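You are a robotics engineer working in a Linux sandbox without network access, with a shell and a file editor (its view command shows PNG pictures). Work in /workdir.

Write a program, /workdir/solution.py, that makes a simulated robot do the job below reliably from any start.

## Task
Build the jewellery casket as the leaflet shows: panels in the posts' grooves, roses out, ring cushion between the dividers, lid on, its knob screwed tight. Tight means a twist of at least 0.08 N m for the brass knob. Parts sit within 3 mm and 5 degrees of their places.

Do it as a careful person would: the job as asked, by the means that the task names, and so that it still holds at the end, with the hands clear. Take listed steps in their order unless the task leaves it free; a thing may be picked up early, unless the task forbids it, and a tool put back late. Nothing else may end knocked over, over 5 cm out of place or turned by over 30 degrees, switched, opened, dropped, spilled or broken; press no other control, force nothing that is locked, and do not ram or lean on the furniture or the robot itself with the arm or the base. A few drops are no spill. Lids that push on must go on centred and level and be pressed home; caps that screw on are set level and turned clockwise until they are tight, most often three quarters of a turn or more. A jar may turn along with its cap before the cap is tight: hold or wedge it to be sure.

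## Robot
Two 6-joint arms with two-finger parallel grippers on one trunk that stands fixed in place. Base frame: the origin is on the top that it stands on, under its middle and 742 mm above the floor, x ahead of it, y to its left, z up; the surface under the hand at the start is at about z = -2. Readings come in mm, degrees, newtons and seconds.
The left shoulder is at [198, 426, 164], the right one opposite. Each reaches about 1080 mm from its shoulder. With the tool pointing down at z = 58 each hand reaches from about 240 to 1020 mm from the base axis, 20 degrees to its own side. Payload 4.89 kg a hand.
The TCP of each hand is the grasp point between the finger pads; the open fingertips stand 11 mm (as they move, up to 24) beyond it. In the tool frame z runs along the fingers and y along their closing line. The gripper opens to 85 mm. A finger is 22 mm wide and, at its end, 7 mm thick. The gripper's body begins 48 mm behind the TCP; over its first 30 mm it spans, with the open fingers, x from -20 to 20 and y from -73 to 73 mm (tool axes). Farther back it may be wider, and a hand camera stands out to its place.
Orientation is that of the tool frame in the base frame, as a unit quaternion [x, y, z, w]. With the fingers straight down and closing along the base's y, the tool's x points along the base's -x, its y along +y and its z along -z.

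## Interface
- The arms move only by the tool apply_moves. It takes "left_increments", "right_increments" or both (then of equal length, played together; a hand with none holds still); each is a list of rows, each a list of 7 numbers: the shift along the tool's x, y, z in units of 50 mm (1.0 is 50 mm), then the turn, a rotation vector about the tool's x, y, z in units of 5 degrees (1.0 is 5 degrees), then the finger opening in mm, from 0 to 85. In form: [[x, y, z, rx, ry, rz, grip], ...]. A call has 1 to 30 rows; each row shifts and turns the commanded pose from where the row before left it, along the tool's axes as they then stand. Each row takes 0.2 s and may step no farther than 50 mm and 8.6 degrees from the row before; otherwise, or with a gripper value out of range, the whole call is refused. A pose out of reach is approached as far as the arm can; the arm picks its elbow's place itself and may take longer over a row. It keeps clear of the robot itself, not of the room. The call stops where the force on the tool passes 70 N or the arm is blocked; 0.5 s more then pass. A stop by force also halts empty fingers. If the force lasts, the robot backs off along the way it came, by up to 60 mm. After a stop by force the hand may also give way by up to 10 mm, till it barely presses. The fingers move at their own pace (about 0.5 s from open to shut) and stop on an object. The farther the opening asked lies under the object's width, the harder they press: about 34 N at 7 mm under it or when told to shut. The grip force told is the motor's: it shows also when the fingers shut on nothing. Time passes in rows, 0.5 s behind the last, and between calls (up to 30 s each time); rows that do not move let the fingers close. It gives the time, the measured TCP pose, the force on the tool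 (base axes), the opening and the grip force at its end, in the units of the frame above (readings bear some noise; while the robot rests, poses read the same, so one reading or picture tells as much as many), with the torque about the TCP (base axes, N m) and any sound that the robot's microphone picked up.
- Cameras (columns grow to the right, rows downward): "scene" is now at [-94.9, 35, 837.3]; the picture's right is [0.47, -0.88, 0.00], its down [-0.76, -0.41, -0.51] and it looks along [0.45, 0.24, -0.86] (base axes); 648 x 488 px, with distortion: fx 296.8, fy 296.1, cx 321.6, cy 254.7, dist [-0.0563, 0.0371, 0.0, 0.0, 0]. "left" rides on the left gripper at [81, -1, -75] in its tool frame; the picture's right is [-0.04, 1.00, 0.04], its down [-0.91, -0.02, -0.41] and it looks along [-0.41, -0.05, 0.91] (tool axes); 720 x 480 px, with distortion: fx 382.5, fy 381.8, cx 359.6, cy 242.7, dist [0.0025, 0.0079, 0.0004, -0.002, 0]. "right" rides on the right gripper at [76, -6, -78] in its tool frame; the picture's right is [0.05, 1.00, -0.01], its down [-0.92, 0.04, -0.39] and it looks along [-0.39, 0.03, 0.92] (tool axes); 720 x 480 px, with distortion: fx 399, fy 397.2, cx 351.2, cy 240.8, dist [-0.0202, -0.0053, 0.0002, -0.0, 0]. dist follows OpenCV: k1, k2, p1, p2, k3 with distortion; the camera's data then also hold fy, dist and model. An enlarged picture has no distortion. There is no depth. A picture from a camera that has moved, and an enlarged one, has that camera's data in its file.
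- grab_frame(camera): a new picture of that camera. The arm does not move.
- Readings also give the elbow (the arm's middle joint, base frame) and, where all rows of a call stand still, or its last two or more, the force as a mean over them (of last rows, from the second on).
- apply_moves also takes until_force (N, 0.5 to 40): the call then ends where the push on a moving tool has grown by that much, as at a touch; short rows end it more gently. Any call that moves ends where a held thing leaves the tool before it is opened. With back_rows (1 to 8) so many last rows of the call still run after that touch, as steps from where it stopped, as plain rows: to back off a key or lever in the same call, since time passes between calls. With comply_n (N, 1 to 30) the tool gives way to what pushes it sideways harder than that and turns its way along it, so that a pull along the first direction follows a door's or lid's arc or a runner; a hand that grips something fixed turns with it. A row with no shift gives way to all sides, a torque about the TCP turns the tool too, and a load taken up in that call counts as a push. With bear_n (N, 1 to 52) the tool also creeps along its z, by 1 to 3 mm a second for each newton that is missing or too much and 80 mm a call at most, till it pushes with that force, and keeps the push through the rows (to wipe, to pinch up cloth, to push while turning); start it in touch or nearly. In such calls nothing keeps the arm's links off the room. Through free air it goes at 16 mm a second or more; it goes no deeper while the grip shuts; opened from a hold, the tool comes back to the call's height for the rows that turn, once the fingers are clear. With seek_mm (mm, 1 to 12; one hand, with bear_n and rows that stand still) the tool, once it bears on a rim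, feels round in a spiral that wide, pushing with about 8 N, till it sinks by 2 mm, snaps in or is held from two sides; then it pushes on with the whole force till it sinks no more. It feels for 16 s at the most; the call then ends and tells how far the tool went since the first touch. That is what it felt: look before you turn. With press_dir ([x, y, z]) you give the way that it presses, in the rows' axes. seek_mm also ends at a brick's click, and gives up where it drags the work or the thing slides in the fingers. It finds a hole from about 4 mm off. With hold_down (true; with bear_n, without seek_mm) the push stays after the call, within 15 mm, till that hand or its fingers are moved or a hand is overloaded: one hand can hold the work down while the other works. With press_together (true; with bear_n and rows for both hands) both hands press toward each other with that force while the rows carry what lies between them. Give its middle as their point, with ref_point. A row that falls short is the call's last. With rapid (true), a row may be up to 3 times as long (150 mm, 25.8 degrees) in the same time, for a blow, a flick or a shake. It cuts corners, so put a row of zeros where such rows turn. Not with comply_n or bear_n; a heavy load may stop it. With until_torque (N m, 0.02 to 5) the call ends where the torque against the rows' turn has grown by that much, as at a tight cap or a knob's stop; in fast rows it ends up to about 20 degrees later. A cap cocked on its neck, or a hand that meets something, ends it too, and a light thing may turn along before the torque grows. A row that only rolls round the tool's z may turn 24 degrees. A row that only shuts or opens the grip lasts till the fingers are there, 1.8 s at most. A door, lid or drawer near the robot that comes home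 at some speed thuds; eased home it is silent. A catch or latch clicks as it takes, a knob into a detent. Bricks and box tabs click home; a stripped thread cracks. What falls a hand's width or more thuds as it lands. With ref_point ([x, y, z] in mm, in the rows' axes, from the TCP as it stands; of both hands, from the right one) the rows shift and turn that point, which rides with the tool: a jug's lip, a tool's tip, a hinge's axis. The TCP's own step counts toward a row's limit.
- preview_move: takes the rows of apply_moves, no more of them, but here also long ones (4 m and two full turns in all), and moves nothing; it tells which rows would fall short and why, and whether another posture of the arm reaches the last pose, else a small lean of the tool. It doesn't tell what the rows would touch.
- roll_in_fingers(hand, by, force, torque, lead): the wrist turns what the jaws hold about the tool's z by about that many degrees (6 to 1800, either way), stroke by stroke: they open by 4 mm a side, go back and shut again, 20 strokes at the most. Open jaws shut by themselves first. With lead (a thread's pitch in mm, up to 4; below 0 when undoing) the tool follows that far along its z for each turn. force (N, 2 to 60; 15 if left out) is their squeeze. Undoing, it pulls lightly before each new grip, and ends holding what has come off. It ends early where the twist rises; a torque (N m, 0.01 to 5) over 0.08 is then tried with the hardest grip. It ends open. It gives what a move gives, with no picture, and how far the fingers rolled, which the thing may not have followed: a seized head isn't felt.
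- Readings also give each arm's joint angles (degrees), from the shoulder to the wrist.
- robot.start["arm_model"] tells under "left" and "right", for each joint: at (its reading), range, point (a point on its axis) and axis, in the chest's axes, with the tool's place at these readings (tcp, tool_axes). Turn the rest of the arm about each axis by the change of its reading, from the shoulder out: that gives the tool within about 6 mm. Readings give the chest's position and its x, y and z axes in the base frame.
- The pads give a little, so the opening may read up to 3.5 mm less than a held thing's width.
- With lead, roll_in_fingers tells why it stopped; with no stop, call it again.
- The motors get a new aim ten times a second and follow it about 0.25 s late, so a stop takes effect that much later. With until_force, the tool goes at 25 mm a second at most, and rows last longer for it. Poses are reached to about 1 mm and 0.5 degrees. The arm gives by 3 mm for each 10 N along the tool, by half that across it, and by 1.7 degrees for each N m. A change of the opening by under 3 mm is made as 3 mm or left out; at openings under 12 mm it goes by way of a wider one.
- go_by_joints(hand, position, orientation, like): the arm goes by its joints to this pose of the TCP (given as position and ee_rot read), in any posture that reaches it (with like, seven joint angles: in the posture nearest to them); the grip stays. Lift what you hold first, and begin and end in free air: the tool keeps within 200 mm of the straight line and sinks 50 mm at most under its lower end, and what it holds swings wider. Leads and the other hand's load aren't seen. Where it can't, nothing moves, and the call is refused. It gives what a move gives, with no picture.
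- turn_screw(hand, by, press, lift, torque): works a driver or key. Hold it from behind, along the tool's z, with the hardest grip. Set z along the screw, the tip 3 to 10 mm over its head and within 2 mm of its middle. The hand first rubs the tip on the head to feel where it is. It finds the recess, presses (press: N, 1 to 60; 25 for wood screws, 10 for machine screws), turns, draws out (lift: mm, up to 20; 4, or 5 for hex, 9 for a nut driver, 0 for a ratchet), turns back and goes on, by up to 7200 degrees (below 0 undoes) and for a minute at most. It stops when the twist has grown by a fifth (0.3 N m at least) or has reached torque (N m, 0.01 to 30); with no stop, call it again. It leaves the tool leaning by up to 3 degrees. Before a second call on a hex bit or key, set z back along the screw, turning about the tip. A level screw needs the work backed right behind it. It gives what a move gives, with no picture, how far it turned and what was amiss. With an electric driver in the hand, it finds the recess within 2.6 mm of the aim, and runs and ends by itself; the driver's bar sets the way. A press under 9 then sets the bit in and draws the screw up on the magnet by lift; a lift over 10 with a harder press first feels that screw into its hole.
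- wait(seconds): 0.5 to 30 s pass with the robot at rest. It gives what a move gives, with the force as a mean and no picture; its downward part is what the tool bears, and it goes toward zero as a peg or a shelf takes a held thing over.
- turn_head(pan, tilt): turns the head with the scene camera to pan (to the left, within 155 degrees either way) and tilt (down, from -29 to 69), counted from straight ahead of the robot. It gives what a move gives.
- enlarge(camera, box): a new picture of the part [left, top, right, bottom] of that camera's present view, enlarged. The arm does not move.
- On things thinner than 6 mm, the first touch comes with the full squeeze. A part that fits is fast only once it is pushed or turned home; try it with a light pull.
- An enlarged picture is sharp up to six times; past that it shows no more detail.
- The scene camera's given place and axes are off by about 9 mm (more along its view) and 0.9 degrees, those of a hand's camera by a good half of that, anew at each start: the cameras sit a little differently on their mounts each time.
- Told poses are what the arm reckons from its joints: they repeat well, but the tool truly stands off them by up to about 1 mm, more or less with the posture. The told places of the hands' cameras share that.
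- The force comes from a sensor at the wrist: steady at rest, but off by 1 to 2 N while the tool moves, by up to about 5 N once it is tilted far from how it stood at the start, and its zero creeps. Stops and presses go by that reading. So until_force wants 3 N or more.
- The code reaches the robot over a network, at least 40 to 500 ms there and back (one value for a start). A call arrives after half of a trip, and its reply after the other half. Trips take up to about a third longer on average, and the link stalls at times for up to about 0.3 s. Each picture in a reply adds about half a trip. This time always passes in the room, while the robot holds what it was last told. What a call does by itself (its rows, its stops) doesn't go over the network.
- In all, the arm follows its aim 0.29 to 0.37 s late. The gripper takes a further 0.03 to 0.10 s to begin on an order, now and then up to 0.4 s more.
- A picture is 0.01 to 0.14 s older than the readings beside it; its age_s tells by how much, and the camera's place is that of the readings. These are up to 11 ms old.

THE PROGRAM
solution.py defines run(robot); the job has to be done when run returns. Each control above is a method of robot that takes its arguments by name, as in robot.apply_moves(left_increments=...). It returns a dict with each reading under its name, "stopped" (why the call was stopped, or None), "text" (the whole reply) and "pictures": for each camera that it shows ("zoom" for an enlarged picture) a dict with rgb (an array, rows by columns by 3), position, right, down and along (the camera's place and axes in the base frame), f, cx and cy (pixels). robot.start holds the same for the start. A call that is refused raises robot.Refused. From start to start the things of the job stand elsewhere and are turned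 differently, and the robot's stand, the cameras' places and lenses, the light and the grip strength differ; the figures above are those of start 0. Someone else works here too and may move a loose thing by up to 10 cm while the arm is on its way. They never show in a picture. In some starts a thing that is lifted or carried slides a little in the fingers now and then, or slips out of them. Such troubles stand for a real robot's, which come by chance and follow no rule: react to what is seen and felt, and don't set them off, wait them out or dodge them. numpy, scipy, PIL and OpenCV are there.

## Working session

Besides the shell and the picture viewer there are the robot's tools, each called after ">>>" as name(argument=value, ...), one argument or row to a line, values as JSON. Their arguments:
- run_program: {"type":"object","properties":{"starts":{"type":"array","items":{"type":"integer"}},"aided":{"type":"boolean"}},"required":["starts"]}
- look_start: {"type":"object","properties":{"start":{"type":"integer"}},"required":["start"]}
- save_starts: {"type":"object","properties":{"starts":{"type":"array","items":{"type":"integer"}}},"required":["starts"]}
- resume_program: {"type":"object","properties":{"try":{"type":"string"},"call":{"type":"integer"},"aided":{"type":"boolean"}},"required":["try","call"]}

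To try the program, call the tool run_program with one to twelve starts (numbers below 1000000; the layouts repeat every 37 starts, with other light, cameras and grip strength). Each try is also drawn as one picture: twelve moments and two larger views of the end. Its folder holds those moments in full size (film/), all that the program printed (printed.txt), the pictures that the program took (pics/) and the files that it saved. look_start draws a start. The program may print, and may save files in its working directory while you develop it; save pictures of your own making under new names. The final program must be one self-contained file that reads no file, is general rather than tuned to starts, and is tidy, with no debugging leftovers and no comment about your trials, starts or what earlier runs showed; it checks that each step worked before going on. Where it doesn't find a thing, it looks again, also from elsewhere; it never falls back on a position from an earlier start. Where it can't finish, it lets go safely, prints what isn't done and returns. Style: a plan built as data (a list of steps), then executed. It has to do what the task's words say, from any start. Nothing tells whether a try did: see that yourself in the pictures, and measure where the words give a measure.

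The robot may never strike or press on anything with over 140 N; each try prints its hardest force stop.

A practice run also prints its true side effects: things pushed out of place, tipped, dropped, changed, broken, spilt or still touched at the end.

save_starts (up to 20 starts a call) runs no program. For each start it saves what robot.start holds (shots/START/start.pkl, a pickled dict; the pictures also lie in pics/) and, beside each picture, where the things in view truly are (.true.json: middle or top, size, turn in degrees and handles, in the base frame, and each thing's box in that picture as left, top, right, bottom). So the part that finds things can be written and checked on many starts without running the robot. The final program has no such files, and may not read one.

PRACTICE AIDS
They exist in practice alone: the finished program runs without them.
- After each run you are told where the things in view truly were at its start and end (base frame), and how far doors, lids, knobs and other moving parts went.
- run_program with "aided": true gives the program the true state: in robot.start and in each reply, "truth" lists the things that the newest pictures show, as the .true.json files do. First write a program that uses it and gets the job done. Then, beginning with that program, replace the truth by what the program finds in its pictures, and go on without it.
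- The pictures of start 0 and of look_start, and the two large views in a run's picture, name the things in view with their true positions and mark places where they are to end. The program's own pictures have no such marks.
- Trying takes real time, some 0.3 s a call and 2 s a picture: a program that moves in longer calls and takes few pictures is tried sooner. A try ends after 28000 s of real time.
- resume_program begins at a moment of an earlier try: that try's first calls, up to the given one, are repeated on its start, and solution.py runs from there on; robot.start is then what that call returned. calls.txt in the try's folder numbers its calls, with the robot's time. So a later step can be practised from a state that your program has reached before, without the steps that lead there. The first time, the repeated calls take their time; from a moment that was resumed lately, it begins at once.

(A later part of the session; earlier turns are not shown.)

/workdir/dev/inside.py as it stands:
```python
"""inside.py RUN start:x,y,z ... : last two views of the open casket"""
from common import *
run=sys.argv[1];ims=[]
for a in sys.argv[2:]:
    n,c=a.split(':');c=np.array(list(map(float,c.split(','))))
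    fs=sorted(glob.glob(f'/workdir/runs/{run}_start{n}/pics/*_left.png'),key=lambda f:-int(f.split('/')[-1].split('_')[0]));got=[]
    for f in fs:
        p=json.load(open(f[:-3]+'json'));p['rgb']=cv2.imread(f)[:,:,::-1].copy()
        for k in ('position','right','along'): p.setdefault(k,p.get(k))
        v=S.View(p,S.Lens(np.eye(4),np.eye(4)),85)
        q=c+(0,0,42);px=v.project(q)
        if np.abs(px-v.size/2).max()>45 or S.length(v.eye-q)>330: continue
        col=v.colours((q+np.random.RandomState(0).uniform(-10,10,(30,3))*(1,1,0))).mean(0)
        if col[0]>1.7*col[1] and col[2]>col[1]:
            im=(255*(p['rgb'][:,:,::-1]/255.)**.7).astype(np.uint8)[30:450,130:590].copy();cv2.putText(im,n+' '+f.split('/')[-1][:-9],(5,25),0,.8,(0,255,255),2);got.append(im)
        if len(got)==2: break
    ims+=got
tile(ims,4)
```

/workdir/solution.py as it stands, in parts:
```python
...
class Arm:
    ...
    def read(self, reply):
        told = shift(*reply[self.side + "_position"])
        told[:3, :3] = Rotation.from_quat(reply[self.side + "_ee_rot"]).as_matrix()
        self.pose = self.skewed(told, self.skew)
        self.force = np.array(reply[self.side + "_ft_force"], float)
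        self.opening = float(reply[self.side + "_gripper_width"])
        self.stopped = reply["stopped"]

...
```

>>> run_program(
  starts=[293,294,295,296,297,298,299,300,301,302,303,304],
)

```text
start 293: the program ran to its end; ended at 1774 s after 1253 calls; force stops 0; side effects: none; picture: runs/059_start293/film.png
truly, at the start (base frame, mm): corner post middle [432.0, 443.0, 39.0], turned -48.0 degrees; corner post middle [371.0, 399.0, 39.0], turned 134.0 degrees; corner post middle [325.0, 336.0, 40.0], turned -140.0 degrees; corner post middle [260.0, 311.0, 39.0], turned 42.0 degrees; long rose panel middle [630.0, 366.0, 33.0], turned -140.0 degrees; long rose panel middle [646.0, 349.0, 33.0], turned 44.0 degrees; short rose panel middle [531.0, 484.0, 33.0], turned -146.0 degrees; short rose panel middle [489.0, 516.0, 33.0], turned -124.0 degrees; divider middle [572.0, 436.0, 25.0], turned 40.0 degrees; divider middle [601.0, 401.0, 25.0], turned -140.0 degrees; ring cushion middle [214.0, 197.0, 23.0], turned -165.0 degrees; casket lid middle [293.0, 75.0, 29.0], turned 29.0 degrees; brass knob middle [149.0, 126.0, 21.0], turned -128.0 degrees; casket leaflet middle [539.0, 9.0, 132.0], turned -141.0 degrees; casket plinth middle [437.0, 242.0, 20.0], turned -140.0 degrees; blue work board middle [412.0, 272.0, 10.0], turned -140.0 degrees
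truly, at the end (base frame, mm): corner post middle [344.0, 232.0, 45.0], turned -50.0 degrees; corner post middle [409.0, 151.0, 45.0], turned 40.0 degrees; short rose panel middle [377.0, 191.0, 51.0], turned -51.0 degrees; casket lid middle [437.0, 242.0, 81.0], turned 38.0 degrees; brass knob middle [437.0, 242.0, 96.0], turned -41.0 degrees; casket plinth middle [437.0, 242.0, 20.0], turned -140.0 degrees; blue work board middle [412.0, 272.0, 10.0], turned -140.0 degrees; casket leaflet middle [539.0, 9.0, 132.0], turned -141.0 degrees
start the knob on its stud: the fingers did not close on the knob
stand up what lies: the fingers met something on their way to the knob
stand up what lies: the hand fell short of its aim
The casket is built.

start 294: the program ran to its end; ended at 1461 s after 791 calls; force stops 0; side effects: none; picture: runs/059_start294/film.png
truly, at the start (base frame, mm): corner post middle [488.0, 420.0, 37.0], turned -146.0 degrees; corner post middle [373.0, 371.0, 38.0], turned -60.0 degrees; corner post middle [334.0, 338.0, 38.0], turned -140.0 degrees; corner post middle [294.0, 305.0, 38.0], turned 139.0 degrees; long rose panel middle [638.0, 367.0, 31.0], turned 40.0 degrees; long rose panel middle [667.0, 332.0, 31.0], turned 39.0 degrees; short rose panel middle [551.0, 472.0, 31.0], turned -140.0 degrees; short rose panel middle [618.0, 385.0, 31.0], turned 45.0 degrees; divider middle [511.0, 504.0, 24.0], turned -171.0 degrees; divider middle [562.0, 445.0, 24.0], turned -139.0 degrees; ring cushion middle [218.0, 216.0, 22.0], turned 114.0 degrees; casket lid middle [294.0, 67.0, 28.0], turned -40.0 degrees; brass knob middle [130.0, 165.0, 20.0], turned 2.0 degrees; casket leaflet middle [594.0, 63.0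, 131.0], turned -140.0 degrees; casket plinth middle [445.0, 244.0, 19.0], turned -140.0 degrees; blue work board middle [419.0, 275.0, 9.0], turned -140.0 degrees
truly, at the end (base frame, mm): corner post middle [351.0, 235.0, 43.0], turned -51.0 degrees; corner post middle [416.0, 154.0, 43.0], turned 39.0 degrees; short rose panel middle [383.0, 195.0, 49.0], turned -52.0 degrees; casket lid middle [445.0, 244.0, 79.0], turned 38.0 degrees; brass knob middle [445.0, 244.0, 94.0], turned -73.0 degrees; casket plinth middle [445.0, 244.0, 19.0], turned -141.0 degrees; blue work board middle [419.0, 275.0, 9.0], turned -140.0 degrees; casket leaflet middle [594.0, 63.0, 131.0], turned -140.0 degrees
The casket is built.

start 295: the program ran to its end; ended at 1927 s after 1103 calls; force stops 0; side effects: none; picture: runs/059_start295/film.png
truly, at the start (base frame, mm): corner post middle [375.0, 427.0, 37.0], turned 142.0 degrees; corner post middle [339.0, 389.0, 37.0], turned -37.0 degrees; corner post middle [304.0, 351.0, 37.0], turned 38.0 degrees; corner post middle [252.0, 266.0, 36.0], turned 38.0 degrees; long rose panel middle [605.0, 419.0, 30.0], turned 47.0 degrees; long rose panel middle [623.0, 393.0, 30.0], turned 52.0 degrees; short rose panel middle [505.0, 513.0, 30.0], turned 12.0 degrees; short rose panel middle [578.0, 456.0, 30.0], turned 10.0 degrees; divider middle [471.0, 545.0, 22.0], turned 47.0 degrees; divider middle [538.0, 482.0, 22.0], turned 47.0 degrees; ring cushion middle [203.0, 207.0, 20.0], turned 164.0 degrees; casket lid middle [300.0, 88.0, 24.0], turned 130.0 degrees; brass knob middle [123.0, 140.0, 18.0], turned -3.0 degrees; casket leaflet middle [605.0, 121.0, 128.0], turned -132.0 degrees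; casket plinth middle [427.0, 271.0, 17.0], turned -133.0 degrees; blue work board middle [398.0, 298.0, 7.0], turned -133.0 degrees
truly, at the end (base frame, mm): corner post middle [334.0, 248.0, 42.0], turned -43.0 degrees; corner post middle [409.0, 176.0, 42.0], turned 47.0 degrees; short rose panel middle [371.0, 212.0, 48.0], turned -44.0 degrees; casket lid middle [426.0, 270.0, 78.0], turned -135.0 degrees; brass knob middle [426.0, 270.0, 93.0], turned 112.0 degrees; casket plinth middle [427.0, 270.0, 17.0], turned -133.0 degrees; blue work board middle [398.0, 298.0, 7.0], turned -133.0 degrees; casket leaflet middle [605.0, 121.0, 128.0], turned -132.0 degrees
start the knob on its stud: the knob is not where it was thought to be
The casket is built.

start 296: the program ran to its end; ended at 1269 s after 782 calls; force stops 0; side effects: none; picture: runs/059_start296/film.png
truly, at the start (base frame, mm): corner post middle [330.0, 432.0, 39.0], turned 60.0 degrees; corner post middle [297.0, 392.0, 39.0], turned -129.0 degrees; corner post middle [265.0, 352.0, 39.0], turned -30.0 degrees; long rose panel middle [597.0, 463.0, 32.0], turned 50.0 degrees; long rose panel middle [646.0, 444.0, 32.0], turned 61.0 degrees; short rose panel middle [496.0, 535.0, 32.0], turned 55.0 degrees; short rose panel middle [457.0, 583.0, 32.0], turned 51.0 degrees; divider middle [557.0, 509.0, 24.0], turned 51.0 degrees; divider middle [486.0, 566.0, 24.0], turned 51.0 degrees; ring cushion middle [196.0, 246.0, 22.0], turned 62.0 degrees; casket lid middle [303.0, 126.0, 28.0], turned 51.0 degrees; brass knob middle [158.0, 167.0, 20.0], turned 116.0 degrees; casket leaflet middle [625.0, 180.0, 131.0], turned -128.0 degrees; casket plinth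 middle [425.0, 321.0, 19.0], turned -129.0 degrees; blue work board middle [394.0, 346.0, 9.0], turned -129.0 degrees; yellow shorts middle [189.0, -118.0, 31.0], its own corners (two of the hem, then the upper outer ends) [[149.0, -153.0, -1.0], [244.0, -224.0, 0.0], [323.0, -148.0, 2.0], [224.0, -33.0, 1.0]], the middle of its top edge [260.0, -155.0, 0.0], 18% lying open
truly, at the end (base frame, mm): corner post middle [335.0, 292.0, 44.0], turned -38.0 degrees; corner post middle [414.0, 227.0, 44.0], turned 51.0 degrees; short rose panel middle [375.0, 260.0, 50.0], turned -40.0 degrees; casket lid middle [425.0, 321.0, 80.0], turned 50.0 degrees; brass knob middle [425.0, 321.0, 95.0], turned -161.0 degrees; casket plinth middle [425.0, 321.0, 19.0], turned -129.0 degrees; blue work board middle [394.0, 346.0, 9.0], turned -129.0 degrees; casket leaflet middle [625.0, 180.0, 131.0], turned -128.0 degrees
The casket is built.

start 297: the program ran to its end; ended at 1479 s after 1086 calls; force stops 0; side effects: none; picture: runs/059_start297/film.png
truly, at the start (base frame, mm): corner post middle [273.0, 421.0, 31.0], turned 45.0 degrees; corner post middle [226.0, 364.0, 32.0], turned 126.0 degrees; corner post middle [192.0, 330.0, 32.0], turned 37.0 degrees; corner post middle [111.0, 295.0, 31.0], turned 98.0 degrees; long rose panel middle [474.0, 387.0, 25.0], turned -134.0 degrees; long rose panel middle [528.0, 349.0, 25.0], turned 51.0 degrees; short rose panel middle [382.0, 476.0, 25.0], turned 11.0 degrees; short rose panel middle [423.0, 415.0, 25.0], turned 49.0 degrees; divider middle [339.0, 521.0, 18.0], turned 55.0 degrees; divider middle [413.0, 447.0, 18.0], turned 46.0 degrees; ring cushion middle [96.0, 198.0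, 16.0], turned -69.0 degrees; casket lid middle [190.0, 86.0, 22.0], turned 43.0 degrees; brass knob middle [58.0, 112.0, 14.0], turned -154.0 degrees; casket leaflet middle [487.0, 86.0, 127.0], turned -133.0 degrees; casket plinth middle [305.0, 253.0, 13.0], turned -134.0 degrees; earring box middle [478.0, 894.0, 2.0], turned -152.0 degrees
truly, at the end (base frame, mm): corner post middle [219.0, 233.0, 37.0], turned -43.0 degrees; corner post middle [290.0, 165.0, 37.0], turned 46.0 degrees; corner post middle [323.0, 340.0, 37.0], turned -134.0 degrees; short rose panel middle [254.0, 200.0, 42.0], turned -45.0 degrees; casket lid middle [307.0, 252.0, 71.0], turned 43.0 degrees; brass knob middle [306.0, 252.0, 85.0], turned -24.0 degrees; casket plinth middle [306.0, 253.0, 13.0], turned -134.0 degrees; blue work board middle [279.0, 279.0, 4.0], turned -134.0 degrees; casket leaflet middle [487.0, 86.0, 127.0], turned -133.0 degrees
The casket is built.

start 298: the program ran to its end; ended at 1257 s after 786 calls; force stops 0; side effects: none; picture: runs/059_start298/film.png
truly, at the start (base frame, mm): corner post middle [410.0, 531.0, 37.0], turned -133.0 degrees; corner post middle [345.0, 414.0, 38.0], turned -133.0 degrees; corner post middle [312.0, 378.0, 38.0], turned 47.0 degrees; corner post middle [234.0, 300.0, 37.0], turned 41.0 degrees; long rose panel middle [595.0, 442.0, 32.0], turned 47.0 degrees; long rose panel middle [627.0, 413.0, 32.0], turned 47.0 degrees; short rose panel middle [469.0, 560.0, 32.0], turned 11.0 degrees; short rose panel middle [501.0, 531.0, 32.0], turned 47.0 degrees; divider middle [532.0, 501.0, 24.0], turned 47.0 degrees; divider middle [569.0, 457.0, 24.0], turned 47.0 degrees; ring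 cushion middle [191.0, 256.0, 22.0], turned -110.0 degrees; casket lid middle [300.0, 134.0, 28.0], turned 39.0 degrees; brass knob middle [157.0, 184.0, 21.0], turned 36.0 degrees; casket leaflet middle [648.0, 197.0, 132.0], turned -132.0 degrees; casket plinth middle [428.0, 303.0, 20.0], turned -133.0 degrees; blue work board middle [400.0, 328.0, 10.0], turned -133.0 degrees
truly, at the end (base frame, mm): corner post middle [412.0, 213.0, 43.0], turned 47.0 degrees; corner post middle [341.0, 281.0, 43.0], turned -43.0 degrees; short rose panel middle [376.0, 247.0, 49.0], turned -44.0 degrees; casket lid middle [428.0, 302.0, 77.0], turned 45.0 degrees; brass knob middle [428.0, 302.0, 91.0], turned -10.0 degrees; casket plinth middle [428.0, 302.0, 20.0], turned -133.0 degrees; blue work board middle [401.0, 328.0, 10.0], turned -133.0 degrees; casket leaflet middle [648.0, 197.0, 132.0], turned -132.0 degrees
The casket is built.

start 299: the program ran to its end; ended at 2163 s after 1342 calls; force stops 0; side effects: none; picture: runs/059_start299/film.png
truly, at the start (base frame, mm): corner post middle [415.0, 496.0, 36.0], turned -41.0 degrees; corner post middle [333.0, 401.0, 37.0], turned -134.0 degrees; corner post middle [299.0, 366.0, 37.0], turned -134.0 degrees; corner post middle [265.0, 331.0, 37.0], turned -134.0 degrees; long rose panel middle [583.0, 424.0, 30.0], turned -134.0 degrees; long rose panel middle [614.0, 394.0, 30.0], turned 46.0 degrees; short rose panel middle [491.0, 514.0, 30.0], turned 74.0 degrees; short rose panel middle [552.0, 454.0, 30.0], turned 46.0 degrees; divider middle [460.0, 544.0, 23.0], turned 46.0 degrees; divider middle [538.0, 474.0, 23.0], turned 55.0 degrees; ring cushion middle [181.0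, 255.0, 21.0], turned -39.0 degrees; casket lid middle [285.0, 123.0, 26.0], turned 53.0 degrees; brass knob middle [160.0, 165.0, 19.0], turned -69.0 degrees; casket leaflet middle [558.0, 104.0, 131.0], turned -135.0 degrees; blue work board middle [386.0, 315.0, 9.0], turned -134.0 degrees; casket plinth middle [413.0, 289.0, 18.0], turned -134.0 degrees
truly, at the end (base frame, mm): corner post middle [395.0, 200.0, 42.0], turned 46.0 degrees; corner post middle [325.0, 270.0, 42.0], turned -45.0 degrees; short rose panel middle [360.0, 235.0, 47.0], turned -45.0 degrees; casket lid middle [413.0, 289.0, 76.0], turned 43.0 degrees; brass knob middle [413.0, 289.0, 90.0], turned 24.0 degrees; casket plinth middle [413.0, 289.0, 18.0], turned -135.0 degrees; blue work board middle [386.0, 315.0, 9.0], turned -134.0 degrees; casket leaflet middle [558.0, 104.0, 131.0], turned -135.0 degrees
slide the long panels into the grooves, roses out: the arm stopped: stopped in row 4 (left hand): the held thing left the tool; the commanded pose is now the measured one
slide the short panels into the grooves, roses out: the short panel jams on its way down
stand the dividers in the lining: the arm stopped: stopped in row 6 (left hand): the held thing left the tool; the commanded pose is now the measured one
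lay the ring cushion between the dividers: the hand fell short of its aim
stand the dividers in the lining: no divider stands ready
stand the dividers in the lining: no divider stands ready
stand the dividers in the lining: no divider stands ready
The casket is built.

start 300: the program ran to its end; ended at 1612 s after 805 calls; force stops 0; side effects: none; picture: runs/059_start300/film.png
truly, at the start (base frame, mm): corner post middle [333.0, 437.0, 35.0], turned 43.0 degrees; corner post middle [248.0, 346.0, 35.0], turned 140.0 degrees; corner post middle [215.0, 316.0, 35.0], turned 140.0 degrees; corner post middle [172.0, 268.0, 35.0], turned -151.0 degrees; long rose panel middle [528.0, 355.0, 29.0], turned 43.0 degrees; long rose panel middle [575.0, 312.0, 29.0], turned 53.0 degrees; short rose panel middle [499.0, 386.0, 29.0], turned -175.0 degrees; short rose panel middle [441.0, 449.0, 29.0], turned 80.0 degrees; divider middle [412.0, 481.0, 22.0], turned 43.0 degrees; divider middle [470.0, 418.0, 22.0], turned 43.0 degrees; ring cushion middle [152.0, 173.0, 20.0], turned 76.0 degrees; casket lid middle [222.0, 72.0, 26.0], turned 40.0 degrees; brass knob middle [52.0, 144.0, 18.0], turned -178.0 degrees; casket leaflet middle [481.0, 24.0, 130.0], turned -135.0 degrees; casket plinth middle [352.0, 229.0, 17.0], turned -137.0 degrees; blue work board middle [326.0, 257.0, 8.0], turned -137.0 degrees
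truly, at the end (base frame, mm): corner post middle [264.0, 215.0, 41.0], turned -46.0 degrees; corner post middle [331.0, 143.0, 41.0], turned 43.0 degrees; short rose panel middle [297.0, 179.0, 46.0], turned -48.0 degrees; casket lid middle [351.0, 230.0, 75.0], turned 41.0 degrees; brass knob middle [352.0, 230.0, 89.0], turned 0.0 degrees; casket plinth middle [352.0, 230.0, 17.0], turned -137.0 degrees; blue work board middle [326.0, 257.0, 8.0], turned -137.0 degrees; casket leaflet middle [481.0, 24.0, 130.0], turned -135.0 degrees
The casket is built.

start 301: the program ran to its end; ended at 1615 s after 895 calls; force stops 0; side effects: none; picture: runs/059_start301/film.png
truly, at the start (base frame, mm): corner post middle [415.0, 459.0, 36.0], turned -139.0 degrees; corner post middle [378.0, 427.0, 36.0], turned -139.0 degrees; corner post middle [331.0, 416.0, 35.0], turned 128.0 degrees; corner post middle [301.0, 313.0, 35.0], turned -103.0 degrees; long rose panel middle [627.0, 405.0, 29.0], turned 46.0 degrees; long rose panel middle [656.0, 399.0, 29.0], turned 41.0 degrees; short rose panel middle [543.0, 528.0, 29.0], turned -139.0 degrees; short rose panel middle [540.0, 557.0, 29.0], turned -144.0 degrees; divider middle [600.0, 463.0, 22.0], turned -138.0 degrees; divider middle [571.0, 495.0, 22.0], turned -139.0 degrees; ring cushion middle [216.0, 283.0, 20.0], turned -77.0 degrees; casket lid middle [315.0, 141.0, 26.0], turned -79.0 degrees; brass knob middle [143.0, 209.0, 18.0], turned 38.0 degrees; casket leaflet middle [636.0, 146.0, 130.0], turned -138.0 degrees; casket plinth middle [449.0, 310.0, 17.0], turned -139.0 degrees; blue work board middle [425.0, 338.0, 8.0], turned -139.0 degrees
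truly, at the end (base frame, mm): corner post middle [424.0, 224.0, 41.0], turned 42.0 degrees; corner post middle [361.0, 298.0, 41.0], turned -49.0 degrees; short rose panel middle [392.0, 261.0, 46.0], turned -50.0 degrees; casket lid middle [449.0, 310.0, 74.0], turned -140.0 degrees; brass knob middle [449.0, 310.0, 88.0], turned 93.0 degrees; casket plinth middle [449.0, 310.0, 17.0], turned -139.0 degrees; blue work board middle [425.0, 338.0, 8.0], turned -139.0 degrees; casket leaflet middle [636.0, 146.0, 130.0], turned -138.0 degrees
The casket is built.

start 302: the program ran to its end; ended at 1453 s after 807 calls; force stops 0; side effects: none; picture: runs/059_start302/film.png
truly, at the start (base frame, mm): corner post middle [347.0, 411.0, 35.0], turned 51.0 degrees; corner post middle [315.0, 372.0, 35.0], turned -129.0 degrees; corner post middle [283.0, 333.0, 35.0], turned -120.0 degrees; corner post middle [259.0, 263.0, 34.0], turned 85.0 degrees; long rose panel middle [583.0, 405.0, 28.0], turned 43.0 degrees; long rose panel middle [606.0, 391.0, 28.0], turned 51.0 degrees; short rose panel middle [436.0, 538.0, 28.0], turned -99.0 degrees; short rose panel middle [468.0, 504.0, 28.0], turned 51.0 degrees; divider middle [502.0, 476.0, 21.0], turned 51.0 degrees; divider middle [537.0, 447.0, 21.0], turned 78.0 degrees; ring cushion middle [212.0, 186.0, 19.0], turned 126.0 degrees; casket lid middle [289.0, 72.0, 25.0], turned 51.0 degrees; brass knob middle [101.0, 117.0, 17.0], turned -138.0 degrees; casket plinth middle [408.0, 264.0, 16.0], turned -129.0 degrees; blue work board middle [378.0, 288.0, 6.0], turned -129.0 degrees; casket leaflet middle [545.0, 64.0, 128.0], turned -129.0 degrees
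truly, at the end (base frame, mm): corner post middle [398.0, 170.0, 41.0], turned 51.0 degrees; corner post middle [319.0, 237.0, 41.0], turned -39.0 degrees; short rose panel middle [358.0, 204.0, 46.0], turned -41.0 degrees; casket lid middle [407.0, 263.0, 76.0], turned 48.0 degrees; brass knob middle [407.0, 263.0, 91.0], turned 38.0 degrees; casket plinth middle [408.0, 263.0, 16.0], turned -130.0 degrees; blue work board middle [378.0, 288.0, 6.0], turned -129.0 degrees; casket leaflet middle [545.0, 64.0, 128.0], turned -129.0 degrees
The casket is built.

start 303: the program ran to its end; ended at 1489 s after 856 calls; force stops 0; side effects: none; picture: runs/059_start303/film.png
truly, at the start (base frame, mm): corner post middle [422.0, 438.0, 36.0], turned 25.0 degrees; corner post middle [413.0, 396.0, 37.0], turned -136.0 degrees; corner post middle [339.0, 379.0, 16.0], turned -1.0 degrees; corner post middle [283.0, 312.0, 36.0], turned 74.0 degrees; long rose panel middle [665.0, 413.0, 30.0], turned 44.0 degrees; long rose panel middle [693.0, 404.0, 30.0], turned 41.0 degrees; short rose panel middle [617.0, 478.0, 30.0], turned 7.0 degrees; short rose panel middle [647.0, 430.0, 30.0], turned 43.0 degrees; divider middle [546.0, 544.0, 23.0], turned 77.0 degrees; divider middle [574.0, 506.0, 23.0], turned 44.0 degrees; ring cushion middle [257.0, 223.0, 21.0], turned 28.0 degrees; casket lid middle [375.0, 98.0, 27.0], turned 48.0 degrees; brass knob middle [225.0, 147.0, 19.0], turned 135.0 degrees; casket leaflet middle [671.0, 136.0, 131.0], turned -134.0 degrees; casket plinth middle [491.0, 281.0, 18.0], turned -136.0 degrees; blue work board middle [465.0, 308.0, 9.0], turned -136.0 degrees
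truly, at the end (base frame, mm): corner post middle [402.0, 263.0, 42.0], turned -45.0 degrees; corner post middle [472.0, 192.0, 42.0], turned 45.0 degrees; short rose panel middle [436.0, 228.0, 47.0], turned -46.0 degrees; casket lid middle [491.0, 280.0, 76.0], turned 42.0 degrees; brass knob middle [491.0, 280.0, 91.0], turned 131.0 degrees; casket plinth middle [490.0, 281.0, 18.0], turned -135.0 degrees; blue work board middle [465.0, 308.0, 9.0], turned -136.0 degrees; casket leaflet middle [671.0, 136.0, 131.0], turned -134.0 degrees
The casket is built.

start 304: the program ran to its end; ended at 1393 s after 791 calls; force stops 0; side effects: none; picture: runs/059_start304/film.png
truly, at the start (base frame, mm): corner post middle [321.0, 402.0, 37.0], turned -98.0 degrees; corner post middle [281.0, 339.0, 38.0], turned -148.0 degrees; corner post middle [245.0, 307.0, 38.0], turned 32.0 degrees; corner post middle [209.0, 275.0, 38.0], turned 41.0 degrees; long rose panel middle [534.0, 321.0, 31.0], turned 45.0 degrees; long rose panel middle [558.0, 283.0, 31.0], turned 45.0 degrees; short rose panel middle [449.0, 412.0, 31.0], turned 48.0 degrees; short rose panel middle [501.0, 374.0, 31.0], turned 41.0 degrees; divider middle [406.0, 469.0, 24.0], turned -173.0 degrees; divider middle [493.0, 400.0, 24.0], turned -132.0 degrees; ring cushion middle [139.0, 171.0, 22.0], turned 37.0 degrees; casket lid middle [219.0, 63.0, 28.0], turned 36.0 degrees; brass knob middle [78.0, 131.0, 20.0], turned -139.0 degrees; casket leaflet middle [518.0, 53.0, 132.0], turned -135.0 degrees; casket plinth middle [351.0, 222.0, 19.0], turned -139.0 degrees; blue work board middle [327.0, 250.0, 10.0], turned -139.0 degrees
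truly, at the end (base frame, mm): corner post middle [328.0, 136.0, 43.0], turned 42.0 degrees; corner post middle [264.0, 210.0, 43.0], turned -49.0 degrees; short rose panel middle [295.0, 173.0, 48.0], turned -49.0 degrees; casket lid middle [352.0, 222.0, 76.0], turned 39.0 degrees; brass knob middle [352.0, 222.0, 90.0], turned 108.0 degrees; casket plinth middle [352.0, 222.0, 19.0], turned -139.0 degrees; blue work board middle [327.0, 250.0, 10.0], turned -139.0 degrees; casket leaflet middle [518.0, 53.0, 132.0], turned -135.0 degrees
The casket is built.
```

```bash
cd /workdir && md5sum solution.py solution_058_final.py.txt && python dev/inside.py 059 293:437,242,20 294:445,244,19 295:427,270,17 296:425,321,19 297:306,253,13 298:428,302,20 && cp view/a.png view/b.png && python dev/inside.py 059 299:413,289,18 300:352,230,17 301:449,310,17 302:408,263,16 303:490,281,18 304:352,222,19
```

```text
f25aae65a9ebb37fe2a788be5315cf0e  solution.py
f25aae65a9ebb37fe2a788be5315cf0e  solution_058_final.py.txt
```

View /workdir/view/b.png

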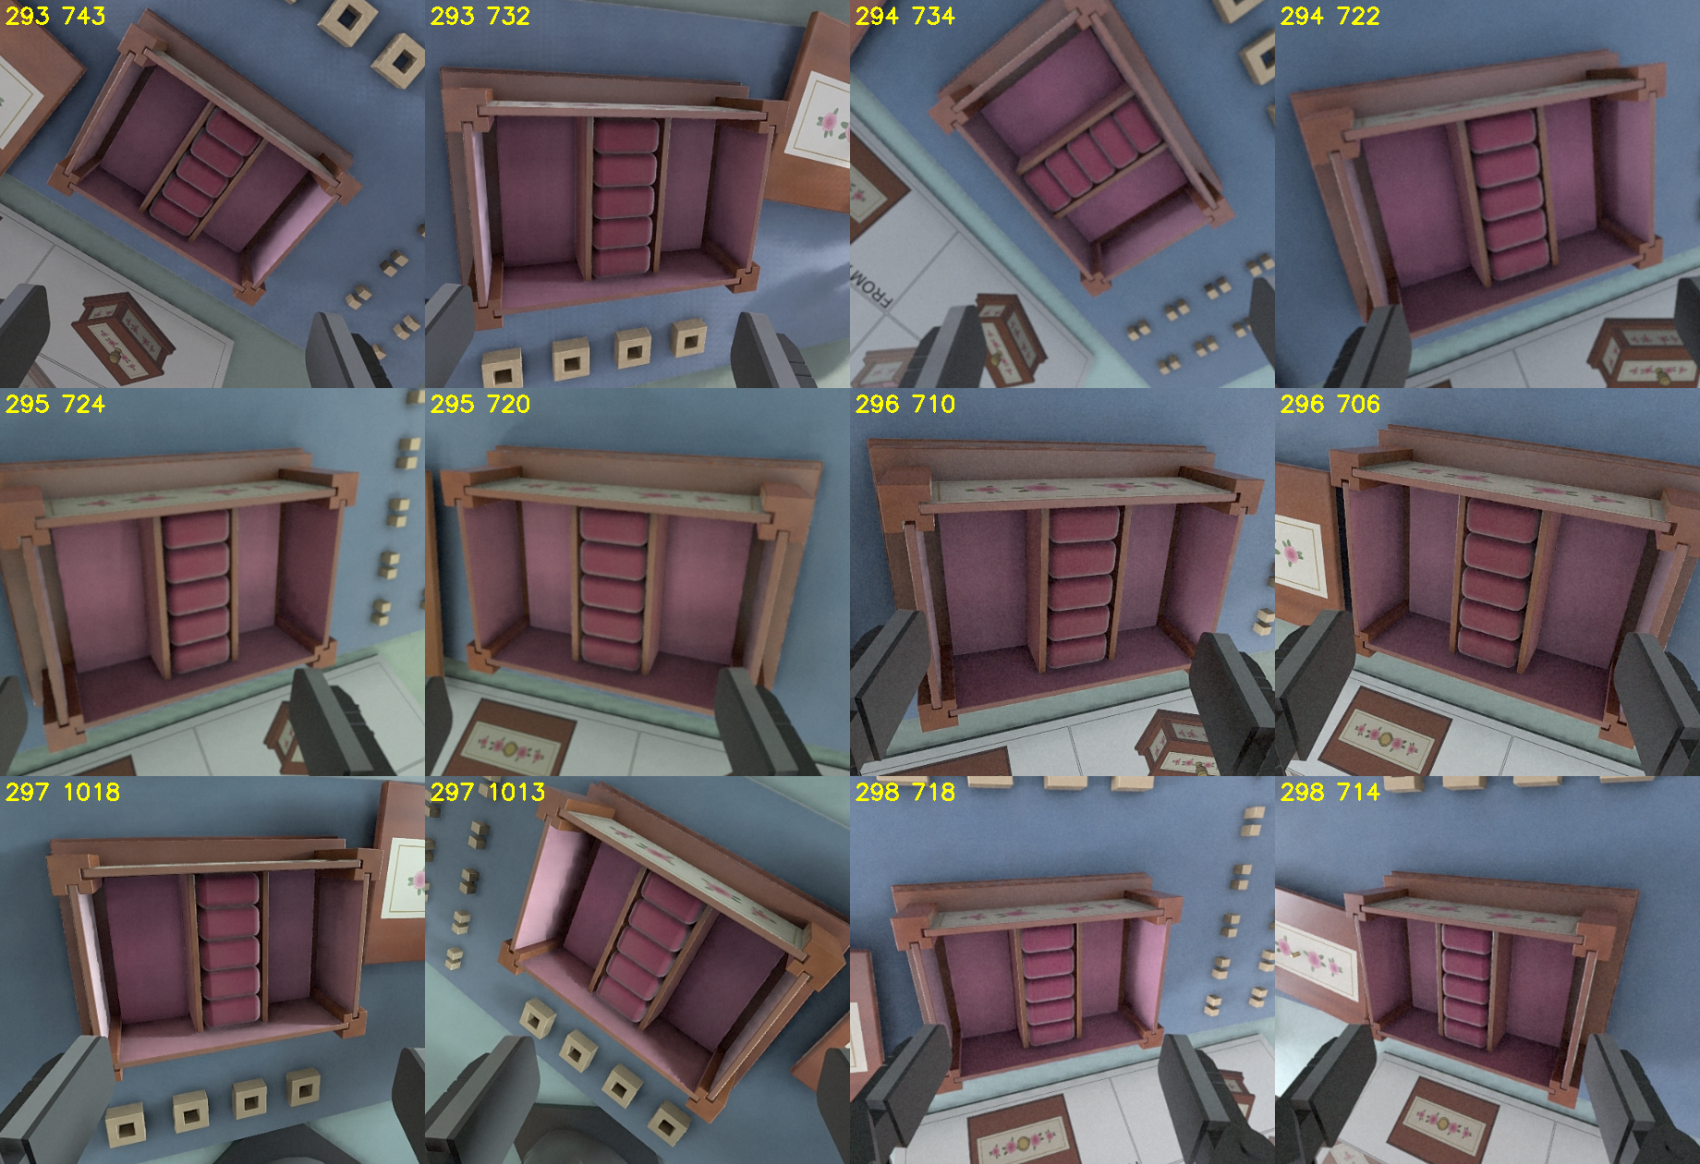

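View /workdir/view/a.png

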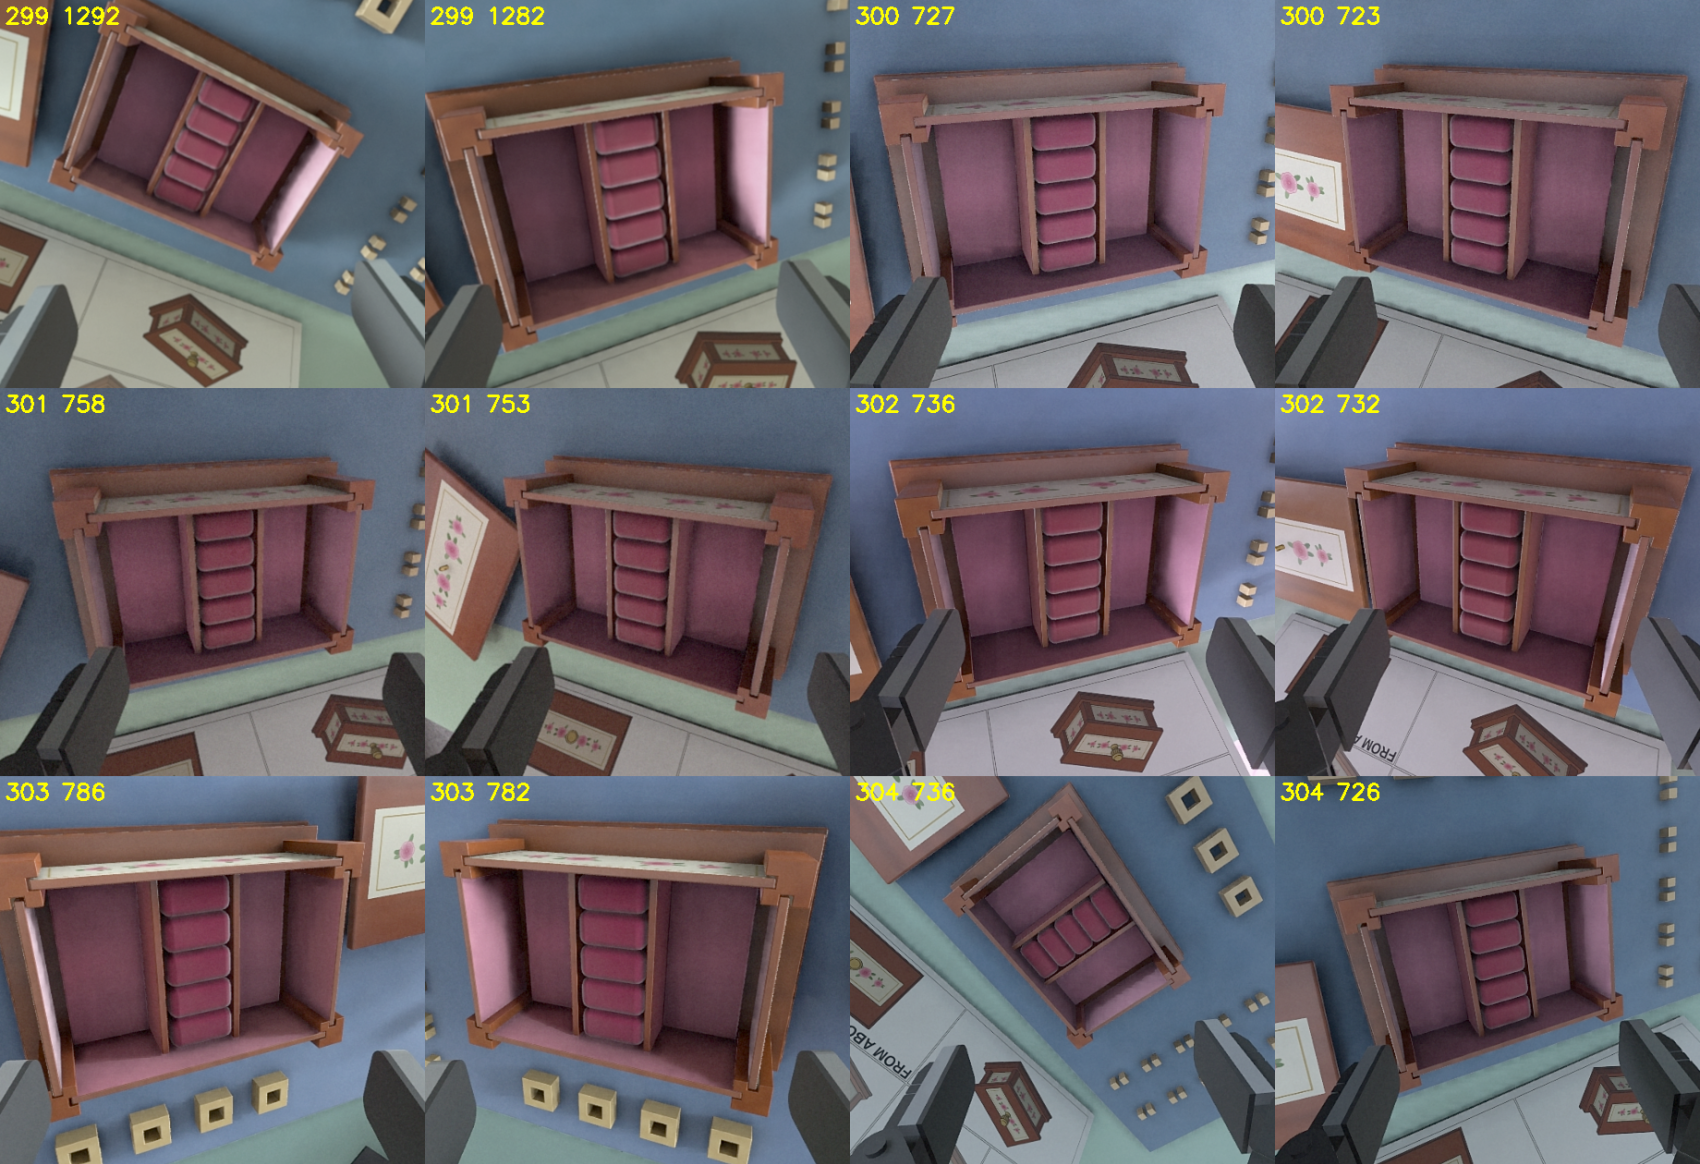

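```bash
cd /workdir && ls; ls -d */059* 2>/dev/null | head -20; for d in $(ls -d */059*/ 2>/dev/null); do echo "== $d"; cat $d/printed.txt 2>/dev/null | head -30; done
```

```text
dev
pics
runs
shots
solution.py
solution_027_final.py.txt
solution_033_final.py.txt
solution_045_final.py.txt
solution_049_final.py.txt
solution_056_final.py.txt
solution_058_final.py.txt
src
src_v1
src_v10
src_v11
src_v12
src_v13
src_v14
src_v15
src_v16
src_v2
src_v3
src_v4
src_v5
src_v6
src_v7
src_v8
src_v9
start0
tools
view
runs/059_start293
runs/059_start294
runs/059_start295
runs/059_start296
runs/059_start297
runs/059_start298
runs/059_start299
runs/059_start300
runs/059_start301
runs/059_start302
runs/059_start303
runs/059_start304
== runs/059_start293/
start the knob on its stud: the fingers did not close on the knob
stand up what lies: the fingers met something on their way to the knob
stand up what lies: the hand fell short of its aim
The casket is built.
== runs/059_start294/
The casket is built.
== runs/059_start295/
start the knob on its stud: the knob is not where it was thought to be
The casket is built.
== runs/059_start296/
The casket is built.
== runs/059_start297/
The casket is built.
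== runs/059_start298/
The casket is built.
== runs/059_start299/
slide the long panels into the grooves, roses out: the arm stopped: stopped in row 4 (left hand): the held thing left the tool; the commanded pose is now the measured one
slide the short panels into the grooves, roses out: the short panel jams on its way down
stand the dividers in the lining: the arm stopped: stopped in row 6 (left hand): the held thing left the tool; the commanded pose is now the measured one
lay the ring cushion between the dividers: the hand fell short of its aim
stand the dividers in the lining: no divider stands ready
stand the dividers in the lining: no divider stands ready
stand the dividers in the lining: no divider stands ready
The casket is built.
== runs/059_start300/
The casket is built.
== runs/059_start301/
The casket is built.
== runs/059_start302/
The casket is built.
== runs/059_start303/
The casket is built.
== runs/059_start304/
The casket is built.
```

```bash
cd /workdir && cat dev/inside.py | head -40; grep -n "open(\|import " solution.py | head -30; python -c "import ast,sys;ast.parse(open('/workdir/solution.py').read());print('ok')"
```

```text
"""inside.py RUN start:x,y,z ... : last two views of the open casket"""
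from common import *
run=sys.argv[1];ims=[]
for a in sys.argv[2:]:
    n,c=a.split(':');c=np.array(list(map(float,c.split(','))))
    fs=sorted(glob.glob(f'/workdir/runs/{run}_start{n}/pics/*_left.png'),key=lambda f:-int(f.split('/')[-1].split('_')[0]));got=[]
    for f in fs:
        p=json.load(open(f[:-3]+'json'));p['rgb']=cv2.imread(f)[:,:,::-1].copy()
        for k in ('position','right','along'): p.setdefault(k,p.get(k))
        v=S.View(p,S.Lens(np.eye(4),np.eye(4)),85)
        q=c+(0,0,42);px=v.project(q)
        if np.abs(px-v.size/2).max()>45 or S.length(v.eye-q)>330: continue
        col=v.colours((q+np.random.RandomState(0).uniform(-10,10,(30,3))*(1,1,0))).mean(0)
        if col[0]>1.7*col[1] and col[2]>col[1]:
            im=(255*(p['rgb'][:,:,::-1]/255.)**.7).astype(np.uint8)[30:450,130:590].copy();cv2.putText(im,n+' '+f.split('/')[-1][:-9],(5,25),0,.8,(0,255,255),2);got.append(im)
        if len(got)==2: break
    ims+=got
tile(ims,4)
8:import itertools
9:from dataclasses import dataclass
10:from functools import cache, cached_property
12:import cv2
13:import numpy as np
14:from scipy import ndimage
15:from scipy.optimize import least_squares
16:from scipy.spatial.transform import Rotation
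ok
```

```bash
cd /workdir && ls runs/059_start299 runs/059_start299/film; ls runs | grep 059; grep -n "no divider stands ready\|stands ready" -n solution.py; tail -25 runs/059_start299/calls.txt | cut -c1-260
```

```text
runs/059_start299:
calls.txt
film
film.png
pics
printed.txt
solution.py

runs/059_start299/film:
00_0s.png
01_53s.png
02_119s.png
03_198s.png
04_305s.png
05_471s.png
06_726s.png
07_897s.png
08_1103s.png
09_1360s.png
10_1760s.png
11_2163s.png
059_start293
059_start294
059_start295
059_start296
059_start297
059_start298
059_start299
059_start300
059_start301
059_start302
059_start303
059_start304
2263:                raise Trouble(f"no {kind} stands ready")
1318 2025.2 s roll_in_fingers
1319 2028.9 s apply_moves
1320 2047.6 s roll_in_fingers
1321 2051.3 s apply_moves
1322 2070.2 s roll_in_fingers
1323 2073.9 s apply_moves
1324 2092.3 s roll_in_fingers
1325 2096.0 s apply_moves
1326 2114.3 s roll_in_fingers
1327 2118.0 s apply_moves
1328 2144.1 s roll_in_fingers
1329 2145.8 s apply_moves
1330 2147.3 s apply_moves
1331 2149.0 s apply_moves
1332 2151.5 s apply_moves
1333 2151.9 s preview_move
1334 2154.2 s apply_moves
1335 2154.5 s grab_frame
1336 2155.0 s enlarge
1337 2155.5 s preview_move
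1338 2158.5 s apply_moves
1339 2158.8 s grab_frame
1340 2159.2 s enlarge
1341 2159.9 s preview_move
1342 2162.8 s apply_moves
```

```bash
cd /workdir && for n in 293 294 295 296 297 298 299 300 301 302 303 304; do echo "== $n"; grep -n "roll_in_fingers\|until_torque" runs/059_start$n/calls.txt | tail -3 | cut -c1-330; done
```

```text
== 293
1235:1235 1719.9 s roll_in_fingers
1237:1237 1741.4 s roll_in_fingers
1239:1239 1757.5 s roll_in_fingers
== 294
773:773 1389.7 s roll_in_fingers
775:775 1412.2 s roll_in_fingers
777:777 1441.7 s roll_in_fingers
== 295
1085:1085 1857.1 s roll_in_fingers
1087:1087 1880.0 s roll_in_fingers
1089:1089 1908.0 s roll_in_fingers
== 296
764:764 1201.3 s roll_in_fingers
766:766 1223.7 s roll_in_fingers
768:768 1253.2 s roll_in_fingers
== 297
1068:1068 1419.8 s roll_in_fingers
1070:1070 1442.4 s roll_in_fingers
1072:1072 1461.7 s roll_in_fingers
== 298
768:768 1187.9 s roll_in_fingers
770:770 1210.2 s roll_in_fingers
772:772 1238.0 s roll_in_fingers
== 299
1324:1324 2092.3 s roll_in_fingers
1326:1326 2114.3 s roll_in_fingers
1328:1328 2144.1 s roll_in_fingers
== 300
772:772 1509.5 s roll_in_fingers
774:774 1531.8 s roll_in_fingers
776:776 1561.1 s roll_in_fingers
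== 301
877:877 1543.6 s roll_in_fingers
879:879 1565.9 s roll_in_fingers
881:881 1595.3 s roll_in_fingers
== 302
789:789 1384.3 s roll_in_fingers
791:791 1406.6 s roll_in_fingers
793:793 1434.5 s roll_in_fingers
== 303
838:838 1418.2 s roll_in_fingers
840:840 1441.4 s roll_in_fingers
842:842 1470.9 s roll_in_fingers
== 304
773:773 1322.9 s roll_in_fingers
775:775 1345.7 s roll_in_fingers
777:777 1375.0 s roll_in_fingers
```

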